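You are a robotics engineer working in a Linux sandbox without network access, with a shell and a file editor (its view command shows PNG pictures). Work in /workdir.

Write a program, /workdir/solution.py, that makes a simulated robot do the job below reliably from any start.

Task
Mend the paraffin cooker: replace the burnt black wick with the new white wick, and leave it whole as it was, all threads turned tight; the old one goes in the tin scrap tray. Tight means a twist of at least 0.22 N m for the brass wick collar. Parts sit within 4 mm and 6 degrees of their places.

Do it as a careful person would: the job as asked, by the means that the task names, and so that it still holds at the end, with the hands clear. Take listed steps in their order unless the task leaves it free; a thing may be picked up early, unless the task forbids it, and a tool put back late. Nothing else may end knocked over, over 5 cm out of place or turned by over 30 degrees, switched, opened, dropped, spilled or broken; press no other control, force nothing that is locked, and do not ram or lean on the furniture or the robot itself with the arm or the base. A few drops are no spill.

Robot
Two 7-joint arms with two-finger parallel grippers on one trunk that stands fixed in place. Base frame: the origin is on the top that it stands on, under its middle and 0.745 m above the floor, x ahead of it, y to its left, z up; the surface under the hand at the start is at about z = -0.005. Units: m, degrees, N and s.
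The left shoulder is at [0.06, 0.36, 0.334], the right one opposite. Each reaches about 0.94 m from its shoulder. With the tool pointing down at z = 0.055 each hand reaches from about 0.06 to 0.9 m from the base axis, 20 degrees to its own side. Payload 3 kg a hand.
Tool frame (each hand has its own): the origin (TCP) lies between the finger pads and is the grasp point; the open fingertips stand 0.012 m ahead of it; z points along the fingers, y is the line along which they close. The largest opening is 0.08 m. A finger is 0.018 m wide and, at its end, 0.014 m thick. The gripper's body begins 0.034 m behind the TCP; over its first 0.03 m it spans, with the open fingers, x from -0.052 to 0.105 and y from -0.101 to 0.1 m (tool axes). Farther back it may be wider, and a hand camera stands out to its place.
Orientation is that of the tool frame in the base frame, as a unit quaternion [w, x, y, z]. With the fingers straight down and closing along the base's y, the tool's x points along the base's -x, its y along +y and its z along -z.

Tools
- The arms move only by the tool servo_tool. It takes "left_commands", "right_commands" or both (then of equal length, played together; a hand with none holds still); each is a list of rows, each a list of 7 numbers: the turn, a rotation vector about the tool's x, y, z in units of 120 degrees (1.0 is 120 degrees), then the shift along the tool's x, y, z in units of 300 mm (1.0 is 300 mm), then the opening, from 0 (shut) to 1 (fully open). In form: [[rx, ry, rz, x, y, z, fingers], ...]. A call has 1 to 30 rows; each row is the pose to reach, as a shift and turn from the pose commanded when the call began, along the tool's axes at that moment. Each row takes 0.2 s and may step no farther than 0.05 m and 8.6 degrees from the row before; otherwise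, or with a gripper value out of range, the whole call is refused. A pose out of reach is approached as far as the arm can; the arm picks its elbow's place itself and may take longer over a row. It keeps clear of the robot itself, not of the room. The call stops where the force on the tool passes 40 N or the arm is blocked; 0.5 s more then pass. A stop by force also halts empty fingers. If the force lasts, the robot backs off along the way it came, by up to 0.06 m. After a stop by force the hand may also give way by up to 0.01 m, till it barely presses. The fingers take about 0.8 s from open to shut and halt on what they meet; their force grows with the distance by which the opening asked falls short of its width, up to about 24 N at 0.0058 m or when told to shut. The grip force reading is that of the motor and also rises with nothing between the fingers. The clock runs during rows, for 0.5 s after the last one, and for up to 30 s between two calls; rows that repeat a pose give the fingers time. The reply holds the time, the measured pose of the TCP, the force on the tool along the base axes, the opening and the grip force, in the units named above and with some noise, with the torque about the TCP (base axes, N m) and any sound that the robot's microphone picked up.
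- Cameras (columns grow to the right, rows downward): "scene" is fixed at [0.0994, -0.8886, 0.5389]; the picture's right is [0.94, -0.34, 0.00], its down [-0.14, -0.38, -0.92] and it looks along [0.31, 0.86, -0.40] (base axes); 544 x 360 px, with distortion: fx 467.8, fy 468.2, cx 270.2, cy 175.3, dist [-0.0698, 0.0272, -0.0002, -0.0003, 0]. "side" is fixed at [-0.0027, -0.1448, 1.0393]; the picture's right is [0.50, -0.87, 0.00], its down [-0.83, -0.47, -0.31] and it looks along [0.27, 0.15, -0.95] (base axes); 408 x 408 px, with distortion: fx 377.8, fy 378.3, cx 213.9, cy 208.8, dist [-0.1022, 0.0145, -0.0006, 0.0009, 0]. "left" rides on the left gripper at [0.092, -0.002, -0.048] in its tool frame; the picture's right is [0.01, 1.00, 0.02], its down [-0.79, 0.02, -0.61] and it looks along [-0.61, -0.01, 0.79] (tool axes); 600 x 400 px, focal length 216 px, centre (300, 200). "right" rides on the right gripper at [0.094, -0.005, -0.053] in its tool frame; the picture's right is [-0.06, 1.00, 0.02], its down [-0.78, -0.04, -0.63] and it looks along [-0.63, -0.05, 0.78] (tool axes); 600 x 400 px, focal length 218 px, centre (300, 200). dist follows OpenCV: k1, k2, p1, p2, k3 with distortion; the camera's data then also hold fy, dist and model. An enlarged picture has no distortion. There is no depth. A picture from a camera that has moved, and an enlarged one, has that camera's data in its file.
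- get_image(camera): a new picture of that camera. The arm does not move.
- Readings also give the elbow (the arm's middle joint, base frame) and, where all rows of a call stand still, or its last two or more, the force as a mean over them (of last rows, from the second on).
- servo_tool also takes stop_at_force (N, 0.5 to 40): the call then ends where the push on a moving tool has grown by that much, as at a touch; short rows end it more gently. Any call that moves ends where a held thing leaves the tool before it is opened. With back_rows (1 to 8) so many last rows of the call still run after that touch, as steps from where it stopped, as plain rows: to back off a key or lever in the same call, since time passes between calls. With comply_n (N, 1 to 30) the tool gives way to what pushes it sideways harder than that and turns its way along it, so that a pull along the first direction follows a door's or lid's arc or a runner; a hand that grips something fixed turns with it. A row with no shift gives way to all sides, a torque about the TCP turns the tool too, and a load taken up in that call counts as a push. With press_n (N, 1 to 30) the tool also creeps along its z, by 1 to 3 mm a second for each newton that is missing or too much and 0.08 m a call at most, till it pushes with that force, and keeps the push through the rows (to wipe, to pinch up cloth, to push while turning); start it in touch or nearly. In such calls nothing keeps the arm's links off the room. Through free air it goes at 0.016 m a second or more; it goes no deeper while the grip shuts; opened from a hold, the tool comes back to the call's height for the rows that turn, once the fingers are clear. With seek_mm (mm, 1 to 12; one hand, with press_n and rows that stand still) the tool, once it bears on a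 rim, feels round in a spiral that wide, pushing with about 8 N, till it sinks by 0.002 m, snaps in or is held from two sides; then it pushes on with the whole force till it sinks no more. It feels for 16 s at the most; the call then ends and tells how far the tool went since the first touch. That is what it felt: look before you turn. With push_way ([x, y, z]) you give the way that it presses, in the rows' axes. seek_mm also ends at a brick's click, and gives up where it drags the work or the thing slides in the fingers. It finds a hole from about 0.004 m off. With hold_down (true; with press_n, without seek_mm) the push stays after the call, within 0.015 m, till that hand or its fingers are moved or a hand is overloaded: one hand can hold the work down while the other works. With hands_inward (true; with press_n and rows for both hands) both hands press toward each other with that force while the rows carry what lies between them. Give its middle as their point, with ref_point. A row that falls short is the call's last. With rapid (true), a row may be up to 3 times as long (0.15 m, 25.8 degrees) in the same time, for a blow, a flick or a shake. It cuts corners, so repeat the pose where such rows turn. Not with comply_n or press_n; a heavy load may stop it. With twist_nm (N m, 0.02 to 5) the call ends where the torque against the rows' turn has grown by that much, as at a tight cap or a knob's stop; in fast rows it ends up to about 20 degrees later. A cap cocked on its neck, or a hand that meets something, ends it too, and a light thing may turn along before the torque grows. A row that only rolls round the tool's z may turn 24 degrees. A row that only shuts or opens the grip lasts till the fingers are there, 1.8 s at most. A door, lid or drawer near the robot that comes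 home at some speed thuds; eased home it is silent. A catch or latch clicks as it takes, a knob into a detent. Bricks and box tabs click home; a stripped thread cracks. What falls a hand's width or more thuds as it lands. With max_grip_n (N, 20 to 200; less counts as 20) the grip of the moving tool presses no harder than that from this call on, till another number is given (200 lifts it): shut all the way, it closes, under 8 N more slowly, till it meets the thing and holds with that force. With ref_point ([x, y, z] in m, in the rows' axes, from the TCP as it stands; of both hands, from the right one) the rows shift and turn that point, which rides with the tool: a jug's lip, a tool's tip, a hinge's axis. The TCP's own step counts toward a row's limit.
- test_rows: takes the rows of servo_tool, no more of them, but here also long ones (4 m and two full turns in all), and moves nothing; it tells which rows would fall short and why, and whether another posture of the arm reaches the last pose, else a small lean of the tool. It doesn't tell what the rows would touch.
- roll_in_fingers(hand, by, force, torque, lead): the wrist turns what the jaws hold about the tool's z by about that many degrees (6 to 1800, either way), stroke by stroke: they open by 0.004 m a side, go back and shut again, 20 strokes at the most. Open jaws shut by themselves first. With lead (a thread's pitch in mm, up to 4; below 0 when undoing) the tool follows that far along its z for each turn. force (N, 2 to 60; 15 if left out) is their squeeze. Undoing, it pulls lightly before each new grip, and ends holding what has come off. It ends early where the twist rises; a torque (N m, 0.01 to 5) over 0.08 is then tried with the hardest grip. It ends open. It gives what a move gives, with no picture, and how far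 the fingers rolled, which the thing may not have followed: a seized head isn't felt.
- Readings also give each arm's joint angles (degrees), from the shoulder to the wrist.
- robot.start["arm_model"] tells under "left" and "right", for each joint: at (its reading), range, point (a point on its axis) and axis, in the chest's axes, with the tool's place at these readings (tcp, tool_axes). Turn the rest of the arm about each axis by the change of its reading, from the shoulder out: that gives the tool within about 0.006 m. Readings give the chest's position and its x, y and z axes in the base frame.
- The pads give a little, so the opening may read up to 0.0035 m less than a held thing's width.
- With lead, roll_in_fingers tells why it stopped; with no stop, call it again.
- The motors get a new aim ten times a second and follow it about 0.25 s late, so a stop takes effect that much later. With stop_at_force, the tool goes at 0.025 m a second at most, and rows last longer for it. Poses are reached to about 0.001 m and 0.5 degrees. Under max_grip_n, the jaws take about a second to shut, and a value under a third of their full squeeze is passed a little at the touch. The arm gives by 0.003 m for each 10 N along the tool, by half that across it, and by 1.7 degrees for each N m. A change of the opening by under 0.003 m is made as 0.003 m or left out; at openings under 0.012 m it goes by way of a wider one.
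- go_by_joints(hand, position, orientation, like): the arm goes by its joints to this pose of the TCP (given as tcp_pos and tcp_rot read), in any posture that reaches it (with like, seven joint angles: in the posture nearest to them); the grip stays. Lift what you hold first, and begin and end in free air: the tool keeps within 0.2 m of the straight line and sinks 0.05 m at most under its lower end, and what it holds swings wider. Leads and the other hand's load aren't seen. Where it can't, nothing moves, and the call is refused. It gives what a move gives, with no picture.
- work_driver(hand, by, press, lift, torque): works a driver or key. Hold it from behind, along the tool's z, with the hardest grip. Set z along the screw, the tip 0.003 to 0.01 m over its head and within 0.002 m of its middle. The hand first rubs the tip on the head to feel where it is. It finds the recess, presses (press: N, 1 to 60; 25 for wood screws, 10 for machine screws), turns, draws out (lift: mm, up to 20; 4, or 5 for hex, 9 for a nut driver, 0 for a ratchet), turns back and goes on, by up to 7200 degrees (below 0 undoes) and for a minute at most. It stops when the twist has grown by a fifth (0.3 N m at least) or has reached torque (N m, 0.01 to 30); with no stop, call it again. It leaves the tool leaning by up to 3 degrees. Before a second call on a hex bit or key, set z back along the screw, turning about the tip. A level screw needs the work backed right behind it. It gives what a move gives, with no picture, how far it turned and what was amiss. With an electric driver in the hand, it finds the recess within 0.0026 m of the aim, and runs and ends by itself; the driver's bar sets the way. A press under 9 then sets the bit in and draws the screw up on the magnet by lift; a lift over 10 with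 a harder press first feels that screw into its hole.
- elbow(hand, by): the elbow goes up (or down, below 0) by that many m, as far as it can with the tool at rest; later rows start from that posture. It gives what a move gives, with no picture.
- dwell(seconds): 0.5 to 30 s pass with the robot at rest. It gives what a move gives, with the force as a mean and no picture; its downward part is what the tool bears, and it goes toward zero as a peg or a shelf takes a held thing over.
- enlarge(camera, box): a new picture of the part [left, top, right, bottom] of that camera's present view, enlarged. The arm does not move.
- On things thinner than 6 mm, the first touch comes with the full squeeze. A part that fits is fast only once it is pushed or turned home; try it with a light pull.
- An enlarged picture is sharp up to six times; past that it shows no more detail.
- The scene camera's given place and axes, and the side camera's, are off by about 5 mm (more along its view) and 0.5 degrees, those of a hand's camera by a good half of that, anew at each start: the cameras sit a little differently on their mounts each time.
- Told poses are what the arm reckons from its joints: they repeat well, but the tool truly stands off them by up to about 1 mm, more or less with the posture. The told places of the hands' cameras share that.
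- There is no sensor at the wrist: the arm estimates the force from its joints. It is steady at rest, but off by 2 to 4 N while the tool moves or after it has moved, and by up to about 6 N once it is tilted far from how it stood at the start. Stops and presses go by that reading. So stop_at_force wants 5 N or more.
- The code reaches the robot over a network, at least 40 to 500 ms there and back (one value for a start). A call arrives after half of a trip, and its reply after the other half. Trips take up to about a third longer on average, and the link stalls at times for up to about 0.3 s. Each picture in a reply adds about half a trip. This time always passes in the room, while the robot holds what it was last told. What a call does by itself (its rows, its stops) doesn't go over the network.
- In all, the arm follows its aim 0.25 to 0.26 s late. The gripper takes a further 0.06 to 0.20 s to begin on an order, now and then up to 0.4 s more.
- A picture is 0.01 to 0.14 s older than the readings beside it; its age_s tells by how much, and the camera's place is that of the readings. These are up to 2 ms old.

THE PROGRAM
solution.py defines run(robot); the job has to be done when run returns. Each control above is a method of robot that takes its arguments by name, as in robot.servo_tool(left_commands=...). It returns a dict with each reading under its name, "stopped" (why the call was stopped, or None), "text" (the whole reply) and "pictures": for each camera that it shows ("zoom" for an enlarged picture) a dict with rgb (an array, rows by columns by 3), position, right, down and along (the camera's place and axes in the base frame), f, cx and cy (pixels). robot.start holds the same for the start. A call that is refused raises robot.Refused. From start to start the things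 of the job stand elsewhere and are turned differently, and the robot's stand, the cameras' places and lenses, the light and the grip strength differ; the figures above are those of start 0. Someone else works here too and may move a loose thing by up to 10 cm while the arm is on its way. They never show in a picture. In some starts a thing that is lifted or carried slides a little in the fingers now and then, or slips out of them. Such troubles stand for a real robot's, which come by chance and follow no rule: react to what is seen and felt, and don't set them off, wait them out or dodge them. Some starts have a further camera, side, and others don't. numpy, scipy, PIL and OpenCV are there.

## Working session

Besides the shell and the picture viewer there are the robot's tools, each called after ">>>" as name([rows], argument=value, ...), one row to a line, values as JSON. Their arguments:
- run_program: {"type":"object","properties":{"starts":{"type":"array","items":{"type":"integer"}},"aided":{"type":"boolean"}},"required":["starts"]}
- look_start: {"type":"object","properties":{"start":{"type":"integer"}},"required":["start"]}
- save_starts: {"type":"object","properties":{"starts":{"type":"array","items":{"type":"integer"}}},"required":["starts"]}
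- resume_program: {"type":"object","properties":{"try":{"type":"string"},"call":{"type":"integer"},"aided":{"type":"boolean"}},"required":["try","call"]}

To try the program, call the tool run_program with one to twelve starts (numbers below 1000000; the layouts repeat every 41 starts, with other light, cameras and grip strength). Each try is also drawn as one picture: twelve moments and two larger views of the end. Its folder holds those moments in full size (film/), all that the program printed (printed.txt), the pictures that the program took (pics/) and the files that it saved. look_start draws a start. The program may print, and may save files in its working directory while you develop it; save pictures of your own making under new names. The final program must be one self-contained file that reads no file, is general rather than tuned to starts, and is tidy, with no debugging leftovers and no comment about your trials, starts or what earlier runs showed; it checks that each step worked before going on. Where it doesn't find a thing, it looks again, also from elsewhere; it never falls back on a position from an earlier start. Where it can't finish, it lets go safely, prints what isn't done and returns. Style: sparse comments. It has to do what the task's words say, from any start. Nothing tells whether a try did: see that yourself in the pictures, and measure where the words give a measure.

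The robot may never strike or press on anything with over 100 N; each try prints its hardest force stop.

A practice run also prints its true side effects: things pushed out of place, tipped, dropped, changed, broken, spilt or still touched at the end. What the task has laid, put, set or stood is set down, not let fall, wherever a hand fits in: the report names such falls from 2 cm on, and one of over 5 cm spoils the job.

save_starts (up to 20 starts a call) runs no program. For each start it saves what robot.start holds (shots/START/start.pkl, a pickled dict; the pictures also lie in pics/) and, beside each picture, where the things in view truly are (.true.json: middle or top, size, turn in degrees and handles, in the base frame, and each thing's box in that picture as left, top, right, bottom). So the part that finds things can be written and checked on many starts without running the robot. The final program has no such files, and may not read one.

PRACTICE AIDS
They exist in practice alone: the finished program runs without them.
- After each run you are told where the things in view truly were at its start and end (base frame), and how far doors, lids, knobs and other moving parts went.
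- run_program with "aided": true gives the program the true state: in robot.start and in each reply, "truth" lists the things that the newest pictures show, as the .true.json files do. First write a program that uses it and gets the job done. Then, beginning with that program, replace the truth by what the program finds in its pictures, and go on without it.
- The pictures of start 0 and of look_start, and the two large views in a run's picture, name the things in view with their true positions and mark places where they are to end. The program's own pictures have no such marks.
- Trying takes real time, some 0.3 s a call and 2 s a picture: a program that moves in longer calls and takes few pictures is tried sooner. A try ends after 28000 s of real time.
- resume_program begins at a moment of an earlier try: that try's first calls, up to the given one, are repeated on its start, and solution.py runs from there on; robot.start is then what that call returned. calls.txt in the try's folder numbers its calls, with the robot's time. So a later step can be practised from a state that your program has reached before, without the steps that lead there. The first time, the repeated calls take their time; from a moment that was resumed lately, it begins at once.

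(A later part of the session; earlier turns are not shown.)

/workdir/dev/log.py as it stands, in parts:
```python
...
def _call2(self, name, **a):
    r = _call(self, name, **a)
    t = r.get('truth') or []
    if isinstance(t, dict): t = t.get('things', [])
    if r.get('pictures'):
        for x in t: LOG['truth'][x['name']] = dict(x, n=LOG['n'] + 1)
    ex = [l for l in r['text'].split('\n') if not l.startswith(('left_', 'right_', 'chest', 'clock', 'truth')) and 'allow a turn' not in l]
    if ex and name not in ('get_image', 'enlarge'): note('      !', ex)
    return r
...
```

```bash
cd /workdir; cut -c1-170 runs/014_start27/log.txt | grep -vE "^ +[0-9.]+ [lr] n" | cut -c1-200 | head -75; tail -12 runs/014_start27/log.txt | cut -c1-300; grep -n -m1 -B6 Again runs/014_start8/log.txt | cut -c1-300
```

```text
overview 0.62 0.79
cooker 0.66 -0.47 -0.0 [np.float64(0.7483849304311175), np.float64(0.7609538103749733), np.float64(0.5384907389037477)]
search new wick [0.67 0.08 0.34 0.14]
search tray [0.81 0.62 0.67 0.75]
== pot stand None right 7 [ 0.445 -0.3  ]
  see v13 tank m 0.75 moved [-0.2 -0.7] 0.08 err [-1.7 -0.5] z 1.1 yaw 0.0 tilt 0 tankyaw -98 rel 0 cz [0.047, 0.066]
  see v14 tank m 0.78 moved [0.  0.4] -0.05 err [-1.7 -0.1] z 1.1 yaw -0.0 tilt 0 tankyaw -98 rel 0 cz [0.047, 0.066]
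bias [-0.247  0.052  0.221] [-0.068 -0.277  0.033]
  held v15 m 0.89 slip [ 0.2  0.3 -0. ] [-0.1  0.   0. ] err [-1.4  0.2] z 0.3 yaw 0.2 tilt 0 | kept err [-1.1  0.3] z 1.0 yaw 0.3 tilt 0
  held v16 m 0.85 slip [ 0.2 -0.2  0.2] [-0.1  0.1  0. ] err [-0.7  0. ] z 0.7 yaw -0.3 tilt 0 | kept err [-0.7  0.3] z 1.5 yaw -0.2 tilt 0
down pot stand [ 0.3    0.316 -1.523] 0.01 
  see v17 pot stand m 0.72 moved [-0.1 -0.4] -0.28 err [-1.1 -0.4] z 3.0 yaw -0.3 tilt 0
== flame spreader None right 0 [ 0.645 -0.375]
  see v18 tank m 0.84 moved [-0.5  0.7] -0.2 err [-2.2  0.6] z 1.1 yaw -0.2 tilt 0 tankyaw -98 rel 0 cz [0.047, 0.066]
  see v19 tank m 0.8 moved [ 0.1 -0.2] -0.14 err [-2.1  0.4] z 1.1 yaw -0.4 tilt 0 tankyaw -98 rel 0 cz [0.047, 0.066]
bias [-0.396 -0.205  0.575] [-0.015  0.63  -0.   ]
  held v20 m 0.87 slip [-1.3  0.7  0.2] [-0.  -0.8  0. ] err [-0.6  0.7] z -0.5 tilt 0 | kept err [-1.6  2.1] z 0.3 tilt 0
  held v21 m 0.82 slip [ 0.3 -0.6 -0.1] [ 0.1 -0.4  0. ] err [-0.2  0.6] z -0.6 tilt 1 | kept err [0.5 1. ] z -0.0 tilt 1
down flame spreader [ 0.513 -0.019 -1.124] 0.24 
  see v22 flame spreader m 0.73 moved [-0.8  0.7] -0.0 err [-0.8  1.7] z 1.1 tilt 0
== casing None left 7 [0.47 0.35]
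  see v23 tank m 0.86 moved [1.  0.4] 0.09 err [-1.   0.7] z 1.1 yaw -0.3 tilt 0 tankyaw -98 rel 0 cz [0.047, 0.066]
  see v24 tank m 0.86 moved [0.3 0.4] 0.57 err [-0.7  1.1] z 1.1 yaw 0.3 tilt 0 tankyaw -98 rel 0 cz [0.047, 0.066]
bias [-2.878 -0.111  1.644] [0.017 0.994 0.011]
  held v25 m 0.88 slip [ 2.1 -0.2 -1.7] [ 0.1 -1.4  0.1] err [-0.2  0.5] z 1.0 yaw 1.0 tilt 0 | kept err [-0.5  1.1] z 1.1 yaw 1.1 tilt 0
      ! ["stopped in row 7 (left hand): the force on the tool changed by as much as was asked; the commanded pose now lies on the row's line, as far along as the tool got
  held v26 m 0.81 slip [ 0.9  0.4 -1.3] [ 0.  -1.1  0. ] err [-1.5  1.7] z 2.2 yaw 0.8 tilt 1 | kept err [-3.   2.9] z 2.7 yaw 0.8 tilt 1
down casing [-0.143  0.407  3.373] 1.65 
Again casing Again [] ['lower'] 211
== casing None left 9 [0.47 0.35]
  held v27 m 0.86 slip [-3.7 -0.6  5. ] [0.1 3.3 0.1] err [ 1.1 -3. ] z -4.2 yaw 0.1 tilt 2 | kept err [-2.3  4.3] z 5.9 yaw 0.2 tilt 2
  held v28 m 0.9 slip [ 2.1  0.2 -2.8] [ 0.  -1.8  0. ] err [-0.3 -0.4] z 0.0 yaw 0.9 tilt 1 | kept err [-0.6 -0.1] z -1.1 yaw 1.0 tilt 1
down casing [-1.471  1.821  1.032] 1.34 
  see v29 casing m 0.86 moved [-1.   0.2] -0.96 err [-1.   0.2] z 1.1 yaw 0.0 tilt 0
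== outer sleeve None left 7 [ 0.27  -0.375]
  see v30 tank m 0.8 moved [-0.7 -0.7] -0.71 err [-1.4  0.4] z 1.1 yaw -0.4 tilt 0 tankyaw -98 rel 0 cz [0.047, 0.066]
  see v31 tank m 0.78 moved [-0.1 -0.2] 0.03 err [-1.5  0.2] z 1.1 yaw -0.4 tilt 0 tankyaw -98 rel 0 cz [0.047, 0.066]
bias [-0.568 -0.052  0.499] [0.027 0.148 0.001]
  held v32 m 0.83 slip [-0.2  0.1  0.3] [0.  0.1 0. ] err [-1.1 -0. ] z -0.1 tilt 0 | kept err [-1.8 -0.2] z 0.7 tilt 0
  held v33 m 0.82 slip [0.1 0.2 0.5] [-0.1  0.2 -0. ] err [-0.5 -0.2] z 0.2 tilt 0 | kept err [-1.  -0.5] z 1.3 tilt 0
down outer sleeve [ 0.085 -0.463  0.273] 0.17 
  see v34 outer sleeve m 0.85 moved [ 0.3 -0.2] 0.0 err [-0.7 -0.2] z 1.1 tilt 0
== inner sleeve None left 0 [ 0.12  -0.125]
  see v35 tank m 0.88 moved [0.9 0.2] -0.0 err [-0.6  0.4] z 1.1 yaw -0.4 tilt 0 tankyaw -98 rel 0 cz [0.047, 0.066]
  see v36 tank m 0.85 moved [0.1 0. ] -0.22 err [-0.4  0.5] z 1.1 yaw -0.6 tilt 0 tankyaw -98 rel 0 cz [0.047, 0.066]
bias [-0.317 -0.097  0.441] [ 0.015 -0.024  0.   ]
  held v37 m 0.9 slip [-0.4 -0.1 -0. ] [-0.  -0.2 -0. ] err [-0.5  0.1] z 0.7 tilt 0 | kept err [-0.3  0.7] z 1.1 tilt 0
      ! ["stopped in row 7 (left hand): the force on the tool changed by as much as was asked; the commanded pose now lies on the row's line, as far along as the tool got
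  held v38 m 0.89 slip [-0.2 -0.1  0.2] [-0. -0. -0.] err [-0.3  0.4] z 0.8 tilt 0 | kept err [-0.1  0.9] z 1.4 tilt 0
down inner sleeve [-0.15  -0.121  0.315] 0.15 
  see v39 inner sleeve m 0.86 moved [-0.4 -0.5] -0.0 err [-0.4 -0.5] z 1.1 tilt 0
== collar None left 0 [ 0.245 -0.275]
  see v40 tank m 0.84 moved [-0.1 -0. ] 0.12 err [-0.5  0.4] z 1.1 yaw -0.5 tilt 0 tankyaw -98 rel 0 cz [0.047, 0.066]
  see v41 tank m 0.71 moved [ 0.5 -1.3] 1.15 err [ 0.  -0.9] z 1.1 yaw 0.7 tilt 0 tankyaw -98 rel 0 cz [0.047, 0.066]
  see v42 tank m 0.68 moved [ 0.3 -0.1] -0.09 err [ 0.3 -1. ] z 1.1 yaw 0.6 tilt 0 tankyaw -98 rel 20 cz [0.047, 0.066]
      ! ['stops so far: 1, the hardest at 40 N', 'stopped in row 7 (left hand): the force on the tool passed its limit at 40 N (the readings are from after the stop); the
  see v43 tank m 0.67 moved [1.1 0.5] -3.64 err [0.5 0.6] z 1.1 yaw -0.1 tilt 0 tankyaw -101 rel -99 cz [0.048, 0.067]
      ! ['stops so far: 1, the hardest at 40 N']
      ! ['stops so far: 1, the hardest at 40 N']
      ! ['stops so far: 1, the hardest at 40 N']
      ! ['stops so far: 1, the hardest at 40 N']
      ! ['stops so far: 1, the hardest at 40 N']
      ! ['stops so far: 1, the hardest at 40 N']
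      ! ['stops so far: 1, the hardest at 40 N']
  see v44 tank m 0.53 moved [ 1. -1.] -0.16 err [ 0.4 -0.5] z 1.1 yaw -0.2 tilt 0 tankyaw -101 rel 150 cz [0.049, 0.068]
      ! ['stops so far: 1, the hardest at 40 N']
      ! ['stops so far: 1, the hardest at 40 N']
      ! ['stops so far: 1, the hardest at 40 N']
      ! ['stops so far: 1, the hardest at 40 N']
      ! ['stops so far: 1, the hardest at 40 N']
      ! ['stops so far: 1, the hardest at 40 N']
      ! ['stops so far: 1, the hardest at 40 N']
  see v45 tank m 0.5 moved [ 0.9 -0.3] 0.34 err [ 0.3 -0.8] z 1.1 yaw 0.1 tilt 0 tankyaw -101 rel 40 cz [0.05, 0.069]
      ! ['stops so far: 1, the hardest at 40 N']
      ! ['stops so far: 1, the hardest at 40 N']
     595.2 l n 1 [ 219.7 -300.   152.8] yaw -15.1 lean -0.0 -0.1 F [-0.4 -2.4 -0.4] tz 0.21 w 79.8 0 el 0.23 sl 0.05 
== collar tank left 0 [ 0.298 -0.1  ]
      ! ["left hand out of reach, approached as far as the arm can: row 4 (row 4: the arm would meet the robot's body; short by 0.031 m and 0.0 degrees)", 'stops so far: 1, the hardest at 40 N']
     597.5 l n 6 [ 219.6 -300.9  104.2] yaw -15.1 lean -0.0 -0.1 F [-1.3 -1.   0.9] tz 0.22 w 79.8 0 el 0.24 sl 0.05 
Again collar Again [] ['take', 'approach', 'go'] 598
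      ! ['stops so far: 1, the hardest at 40 N']
     598.3 l n 1 [ 219.7 -300.8  104.4] yaw -15.1 lean -0.0 -0.1 F [-1.4 -1.2  0.9] tz 0.21 w 79.8 0 el 0.24 sl 0.05 
      ! ['stops so far: 1, the hardest at 40 N']
     600.1 l n 6 [ 220.  -300.5  152.5] yaw -15.1 lean -0.0 -0.1 F [-1.8 -3.1  0.3] tz 0.17 w 79.8 0 el 0.23 sl 0.05 
      ! ['stops so far: 1, the hardest at 40 N']
     600.8 l n 1 [ 219.8 -300.6  152.4] yaw -15.1 lean -0.0 -0.1 F [-1.6 -2.8  0.5] tz 0.17 w 79.8 0 el 0.23 sl 0.05 
Not done: the collar won't go to its place.
130-  see v29 tank m 0.78 moved [0. 0.] -1.24 err [0.3 0.9] z -1.5 yaw -1.2 tilt 0 tankyaw -118 rel 0 cz [0.045, 0.065]
131-bias [ 0.295 -0.057 -0.17 ] [-0.051  0.193 -0.   ]
132-      ! ['left hand out of reach, approached as far as the arm can: row 21 (row 21: the arm would meet the other arm; short by 0.004 m and 0.0 degrees)']
133-     273.1 l n22 [ 229.5 -181.9  208.9] yaw -58.0 lean -0.2 0.3 F [-0.2  1.7 -0.3] tz -0.12 w 49.6 26 el 0.03 sl 0.09 stop_at_force=25
134-      ! ['left hand out of reach, approached as far as the arm can: row 2 (row 2: the arm would meet the other arm; short by 0.01 m and 0.0 degrees)']
135-     274.9 l n 3 [ 229.4 -181.9  208.8] yaw -58.0 lean -0.2 0.3 F [-0.2  1.5 -0.3] tz -0.12 w 49.6 26 el 0.03 sl 0.09 
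136:Again outer sleeve Again [] ['lower', 'go'] 275
```

```bash
cd /workdir && sed -i "s/'clock', 'truth')) and/'clock', 'truth', 'stops so')) and/; s/note('      !', ex)/note('      !', ' | '.join(l.split('; the commanded')[0] for l in ex))/" dev/log.py; f(){ grep -v "! \['stops so far: 1, the hardest at 40 N'\]" runs/$1/log.txt; }; f 014_start27 | grep -B7 -A16 -m1 "passed its limit" | cut -c1-330; echo; f 014_start15 | grep -B5 -A3 -m1 "passed its limit" | cut -c1-200; echo;  f 014_start27 | grep -A22 -m1 "lifted" | cut -c1-200; echo; f 014_start2 | tail -14 | cut -c1-200; echo; f 014_start8 | grep " r n" | tail -1
```

```text
     329.8 l n 1 [294.5 -97.6  61.6] yaw -237.8 lean -0.2 -0.1 F [-1.  -1.2 -0.7] tz 0.08 w 65.0 0 el 0.28 sl 0.02 
     330.6 l n 1 [295.3 -98.1  61.7] yaw -238.0 lean -0.2 -0.1 F [-1.4 -1.4 -0.4] tz 0.14 w 65.0 0 el 0.28 sl 0.02 
     332.2 l n 1 [295.1 -98.   61.6] yaw -238.0 lean 0.1 0.2 F [-1.9 -2.8  0.6] tz 0.08 w 53.3 44 el 0.28 sl 0.02 
     334.2 l n 7 [295.3 -97.9  61.5] yaw -218.0 lean -0.0 0.3 F [-0.7  7.  19.8] tz 0.30 w 53.3 44 el 0.26 sl 0.04 press_n=18
  see v42 tank m 0.68 moved [ 0.3 -0.1] -0.09 err [ 0.3 -1. ] z 1.1 yaw 0.6 tilt 0 tankyaw -98 rel 20 cz [0.047, 0.066]
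     340.9 l n29 [294.  -98.2  61.9] yaw 22.0 lean -0.0 0.2 F [-5.7  6.1 18.4] tz 0.20 w 53.3 44 el 0.11 sl 0.02 
     342.2 l n 1 [293.9 -98.1  61.9] yaw 22.1 lean -0.0 0.2 F [-0.6 -1.9 -0.1] tz 0.22 w 65.3 0 el 0.11 sl 0.02 
      ! ['stops so far: 1, the hardest at 40 N', 'stopped in row 7 (left hand): the force on the tool passed its limit at 40 N (the readings are from after the stop); the commanded pose is now the measured one']
     344.2 l n12 [295.8 -98.2  57.2] yaw -93.9 lean 0.2 -0.0 F [-0.7 -2.2  0.1] tz 0.15 w 65.3 0 el 0.18 sl 0.05 
  see v43 tank m 0.67 moved [1.1 0.5] -3.64 err [0.5 0.6] z 1.1 yaw -0.1 tilt 0 tankyaw -101 rel -99 cz [0.048, 0.067]
     349.2 l n21 [295.6 -97.2  57.4] yaw -238.0 lean 0.0 0.3 F [-1.  -2.1  0.7] tz 0.28 w 65.3 0 el 0.25 sl 0.02 
     350.0 l n 1 [296.8 -97.3  57.4] yaw -237.9 lean 0.0 0.3 F [-0.8 -2.3  0.5] tz 0.30 w 65.3 0 el 0.25 sl 0.02 
     350.7 l n 1 [296.9 -97.5  57.3] yaw -238.0 lean 0.0 -0.4 F [-1.5 -1.8  3. ] tz 0.30 w 65.3 0 el 0.25 sl 0.02 
     352.2 l n 1 [296.8 -97.5  57.3] yaw -238.0 lean 0.0 -0.4 F [-0.7 -0.5  0.6] tz 0.31 w 53.3 44 el 0.26 sl 0.02 
     358.8 l n30 [297.1 -97.8  58.3] yaw 12.2 lean -0.0 0.1 F [-0.4 -4.3 -1.3] tz 0.16 w 53.3 43 el 0.11 sl 0.03 
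     359.7 l n 1 [297.  -97.8  58.2] yaw 12.1 lean -0.0 0.1 F [-1.3 -2.1 -0.2] tz 0.13 w 65.3 0 el 0.11 sl 0.03 
     362.7 l n12 [295.9 -98.   57.9] yaw -237.9 lean 0.0 -0.2 F [-0.4 -1.   1.7] tz 0.21 w 65.3 0 el 0.26 sl 0.02 
  see v44 tank m 0.53 moved [ 1. -1.] -0.16 err [ 0.4 -0.5] z 1.1 yaw -0.2 tilt 0 tankyaw -101 rel 150 cz [0.049, 0.068]
     363.7 l n 1 [297.7 -98.6  58. ] yaw -237.4 lean -0.0 -0.3 F [-0.3 -0.8  2.2] tz 0.21 w 65.3 0 el 0.26 sl 0.02 
     364.5 l n 1 [297.6 -98.5  57.9] yaw -237.4 lean -0.0 -0.3 F [-0.4 -0.8  2. ] tz 0.21 w 65.3 0 el 0.26 sl 0.02 
     365.3 l n 1 [297.5 -98.2  57.8] yaw -237.9 lean 0.0 0.5 F [-0.4 -2.   0.7] tz 0.13 w 65.3 0 el 0.26 sl 0.02 
     367.0 l n 1 [297.3 -98.2  57.8] yaw -237.9 lean 0.0 0.5 F [ 0.7 -2.5  0.4] tz 0.12 w 52.8 44 el 0.26 sl 0.02 
     373.6 l n30 [296.8 -98.1  58.5] yaw 12.4 lean 0.0 -0.2 F [-3.  -2.8 -4.7] tz 0.12 w 52.8 44 el 0.11 sl 0.03 
     374.6 l n 1 [297.3 -98.3  58.8] yaw 12.4 lean 0.4 0.2 F [-0.9 -1.4  0.1] tz 0.08 w 65.0 0 el 0.11 sl 0.03 

     321.5 l n 1 [ 396.1 -216.6   60.3] yaw -235.1 lean -0.2 -0.2 F [-0.6  0.8  0.1] tz -0.11 w 53.2 35 el 0.26 sl 0.02 
     323.5 l n 7 [ 396.4 -217.1   60.1] yaw -215.3 lean 0.1 0.2 F [-1.   7.5 20.2] tz 0.00 w 52.8 35 el 0.26 sl 0.04 press_n=18
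  see v40 tank m 0.7 moved [-0.7  0.2] 4.43 err [-0.7  0.6] z -1.0 yaw 5.0 tilt 0 tankyaw -131 rel 18 cz [0.047, 0.066]
     330.1 l n29 [ 396.5 -217.2   60.5] yaw 25.4 lean 0.1 -0.1 F [-0.6  5.4 14.1] tz -0.07 w 53.2 35 el 0.20 sl 0.02 
     331.5 l n 1 [ 396.5 -217.2   60.4] yaw 25.4 lean 0.1 -0.1 F [ 0.5  0.1 -1.1] tz -0.02 w 65.1 0 el 0.20 sl 0.02 
      ! ['stops so far: 1, the hardest at 40 N', 'stopped in row 3 (left hand): the force on the tool passed its limit at 40 N (the readings are from after the stop); the commanded pose is now the mea
     332.6 l n12 [ 394.8 -218.1   56.4] yaw 1.0 lean -0.0 0.1 F [1.6 0.  1. ] tz -0.11 w 65.1 0 el 0.21 sl 0.05 
  see v41 tank m 0.68 moved [ 1.6 -0.7] -4.89 err [-0.1 -0.1] z -1.0 yaw 0.1 tilt 0 tankyaw -131 rel -101 cz [0.048, 0.067]
     337.1 l n18 [ 395.3 -217.9   56.8] yaw -116.8 lean -0.1 0.1 F [ 1.3  0.3 -1. ] tz 0.00 w 65.1 0 el 0.24 sl 0.09 

lifted [-1.  2. -1.]
bias [-0.129 -0.328 -4.791] [ 0.018 -0.074  0.   ]
     406.6 l n15 [ 299.1 -100.4  124.5] yaw -77.9 lean 0.2 0.3 F [-0.7 -1.2 -0.3] tz 0.11 w 53.3 44 el 0.16 sl 0.07 stop_at_force=25
     409.7 l n11 [ 244.3 -275.6  100.5] yaw -38.7 lean 0.3 0.2 F [-1.7 -2.5 -0.8] tz 0.09 w 53.3 44 el 0.14 sl 0.07 
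     411.3 l n 5 [ 245.4 -275.2   50.5] yaw -38.2 lean 0.3 0.2 F [-0.8 -1.6  0.8] tz 0.19 w 53.3 44 el 0.14 sl 0.07 
     412.1 l n 1 [ 245.7 -275.    50.5] yaw -38.2 lean 0.3 0.2 F [-0.5 -1.4  0.7] tz 0.20 w 53.3 44 el 0.14 sl 0.07 stop_at_force=8
  held v48 m 0.86 slip [-0.4  0.1  0.7] [0.1 0.2 0. ] err [-0.8  0.6] z 0.3 tilt 1 | kept err [-1.1  1.2] z -3.7 tilt 1
     413.2 l n 1 [ 243.8 -275.6   49.9] yaw -38.6 lean -0.1 0.5 F [-1.  -0.6 -0.2] tz 0.21 w 53.3 43 el 0.13 sl 0.07 
     414.0 l n 1 [ 245.3 -274.7   50. ] yaw -38.2 lean 0.2 -0.1 F [-0.4 -0.9 -1.1] tz 0.18 w 53.3 43 el 0.13 sl 0.07 
     414.8 l n 1 [ 245.  -275.5   50.5] yaw -38.7 lean 0.4 0.4 F [-1.5 -1.4 -0.6] tz 0.26 w 53.3 44 el 0.14 sl 0.07 
     417.1 l n 9 [ 244.8 -274.9   18. ] yaw -38.2 lean 0.3 0.4 F [-0.7 -0.6 -1.7] tz 0.21 w 53.3 44 el 0.13 sl 0.07 stop_at_force=8
      ! ['stops so far: 1, the hardest at 40 N', "stopped in row 6 (left hand): the force on the tool changed by as much as was asked; the commanded pose now lies on the row's line, as far along as th
     418.8 l n 7 [ 245.4 -274.8   15.7] yaw -38.2 lean -0.4 0.1 F [-0.4 -1.   0.3] tz 0.17 w 53.3 44 el 0.13 sl 0.07 stop_at_force=7
  held v49 m 0.85 slip [-0.3 -0.1  0.7] [0.1 0.1 0. ] err [-0.3 -0.2] z -0.7 tilt 0 | kept err [-0.3  0.5] z -4.8 tilt 0
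down collar [0.74  0.526 4.371] 0.66 
Again collar Again [] ['lower'] 419
     422.6 l n14 [ 245.1 -274.2   70.3] yaw -38.2 lean -0.3 0.1 F [-1.2 -1.1 -1.2] tz 0.21 w 53.3 43 el 0.13 sl 0.07 
== collar None left 0 [ 0.22 -0.3 ]
     424.4 l n 5 [ 219.1 -300.4   50.1] yaw -24.0 lean 0.5 0.6 F [-0.7 -3.2 -1.3] tz 0.14 w 53.3 44 el 0.12 sl 0.06 
     425.2 l n 1 [ 220.  -300.7   50.7] yaw -23.1 lean 0.5 0.1 F [-0.3 -2.6 -0.9] tz 0.05 w 53.3 44 el 0.12 sl 0.05 
     425.9 l n 1 [ 220.2 -300.7   49.8] yaw -23.1 lean 0.0 0.2 F [-2.1 -2.3 -0.1] tz 0.04 w 53.3 44 el 0.12 sl 0.05 stop_at_force=8
  held v50 m 0.85 slip [-0.3 -0.1  0.8] [0.1 0.1 0. ] err [-0.4  0.1] z -0.4 tilt 0 | kept err [-0.6  0.6] z -4.5 tilt 0
     427.1 l n 1 [ 219.3 -300.3   50.6] yaw -23.7 lean 0.0 0.2 F [-1.2 -2.  -0.6] tz 0.08 w 53.3 44 el 0.12 sl 0.05 

     369.3 l n 1 [ 305.5 -186.2   63.4] yaw -240.8 lean 0.1 0.2 F [-0.9  0.5 -0.7] tz -0.17 w 68.1 0 el 0.11 sl 0.02 
     371.4 l n 1 [ 305.6 -186.1   63.6] yaw -240.7 lean -0.3 0.0 F [0.  0.2 0.2] tz 0.05 w 57.0 23 el 0.11 sl 0.02 
     373.6 l n 7 [ 306.  -186.2   63.5] yaw -220.7 lean -0.1 0.1 F [-2.8  8.7 18.6] tz -0.03 w 57.0 23 el 0.10 sl 0.04 press_n=18
  see v40 tank m 0.47 moved [ 0.6 -0.8] -1.18 err [-0.1 -1.4] z 0.9 yaw -1.4 tilt 0 tankyaw -109 rel 19 cz [0.048, 0.069]
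     380.9 l n29 [ 304.2 -185.9   64.5] yaw 19.3 lean -0.0 0.1 F [-5.6  8.5 15.8] tz -0.01 w 57.0 23 el 0.04 sl 0.02 
     382.9 l n 1 [ 304.2 -185.9   64.6] yaw 19.5 lean -0.0 0.1 F [-0.7  0.5  0.7] tz 0.00 w 67.8 0 el 0.04 sl 0.02 
     386.1 l n12 [ 305.7 -185.9   58.3] yaw -241.3 lean 0.0 0.3 F [0.  0.  2.8] tz -0.04 w 67.8 0 el 0.11 sl 0.02 
  see v41 tank m 0.47 moved [-3.1  1.5] -0.54 err [-1.2 -0.9] z 0.9 yaw 0.1 tilt 0 tankyaw -111 rel -100 cz [0.049, 0.07]
     387.9 l n 2 [ 303.6 -185.7   58.2] yaw -240.8 lean -0.0 0.0 F [ 2.1 -0.3  3.4] tz -0.06 w 68.1 0 el 0.11 sl 0.02 
     388.9 l n 1 [ 302.4 -184.7   58.3] yaw -240.7 lean 0.0 0.0 F [ 1.6 -0.5  4.2] tz -0.06 w 68.1 0 el 0.11 sl 0.02 
     389.9 l n 1 [ 302.4 -184.7   58.3] yaw -240.7 lean -0.1 0.1 F [ 1.5 -0.7  4.2] tz -0.07 w 68.1 0 el 0.11 sl 0.02 
     391.6 l n 1 [ 303.5 -184.2   58.4] yaw -240.7 lean 0.0 -0.2 F [2.8 2.2 4.4] tz 0.00 w 56.4 23 el 0.11 sl 0.02 
     398.5 l n30 [ 303.  -184.1   59.1] yaw 9.1 lean -0.0 0.3 F [ 3.6 -2.3  1.6] tz 0.00 w 56.1 22 el 0.03 sl 0.03 
Not done: the hand has no room to turn the collar.

     145.9 r n 1 [ 253.1 -590.   594.4] yaw -50.2 lean -0.1 -0.2 F [ 0.6  1.  -0.4] tz 0.01 w 80.0 0 el 0.04 sl 0.11 
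```

```bash
cd /workdir && ls runs/014_start27/film runs/014_start8/film | head -40; du -sh runs/014_start27
```

```text
runs/014_start27/film:
00_0s.png
01_33s.png
02_51s.png
03_108s.png
04_137s.png
05_180s.png
06_216s.png
07_271s.png
08_341s.png
09_423s.png
10_495s.png
11_601s.png

runs/014_start8/film:
00_0s.png
01_23s.png
02_43s.png
03_54s.png
04_102s.png
05_122s.png
06_152s.png
07_175s.png
08_208s.png
09_237s.png
10_282s.png
11_309s.png
45M	runs/014_start27
```

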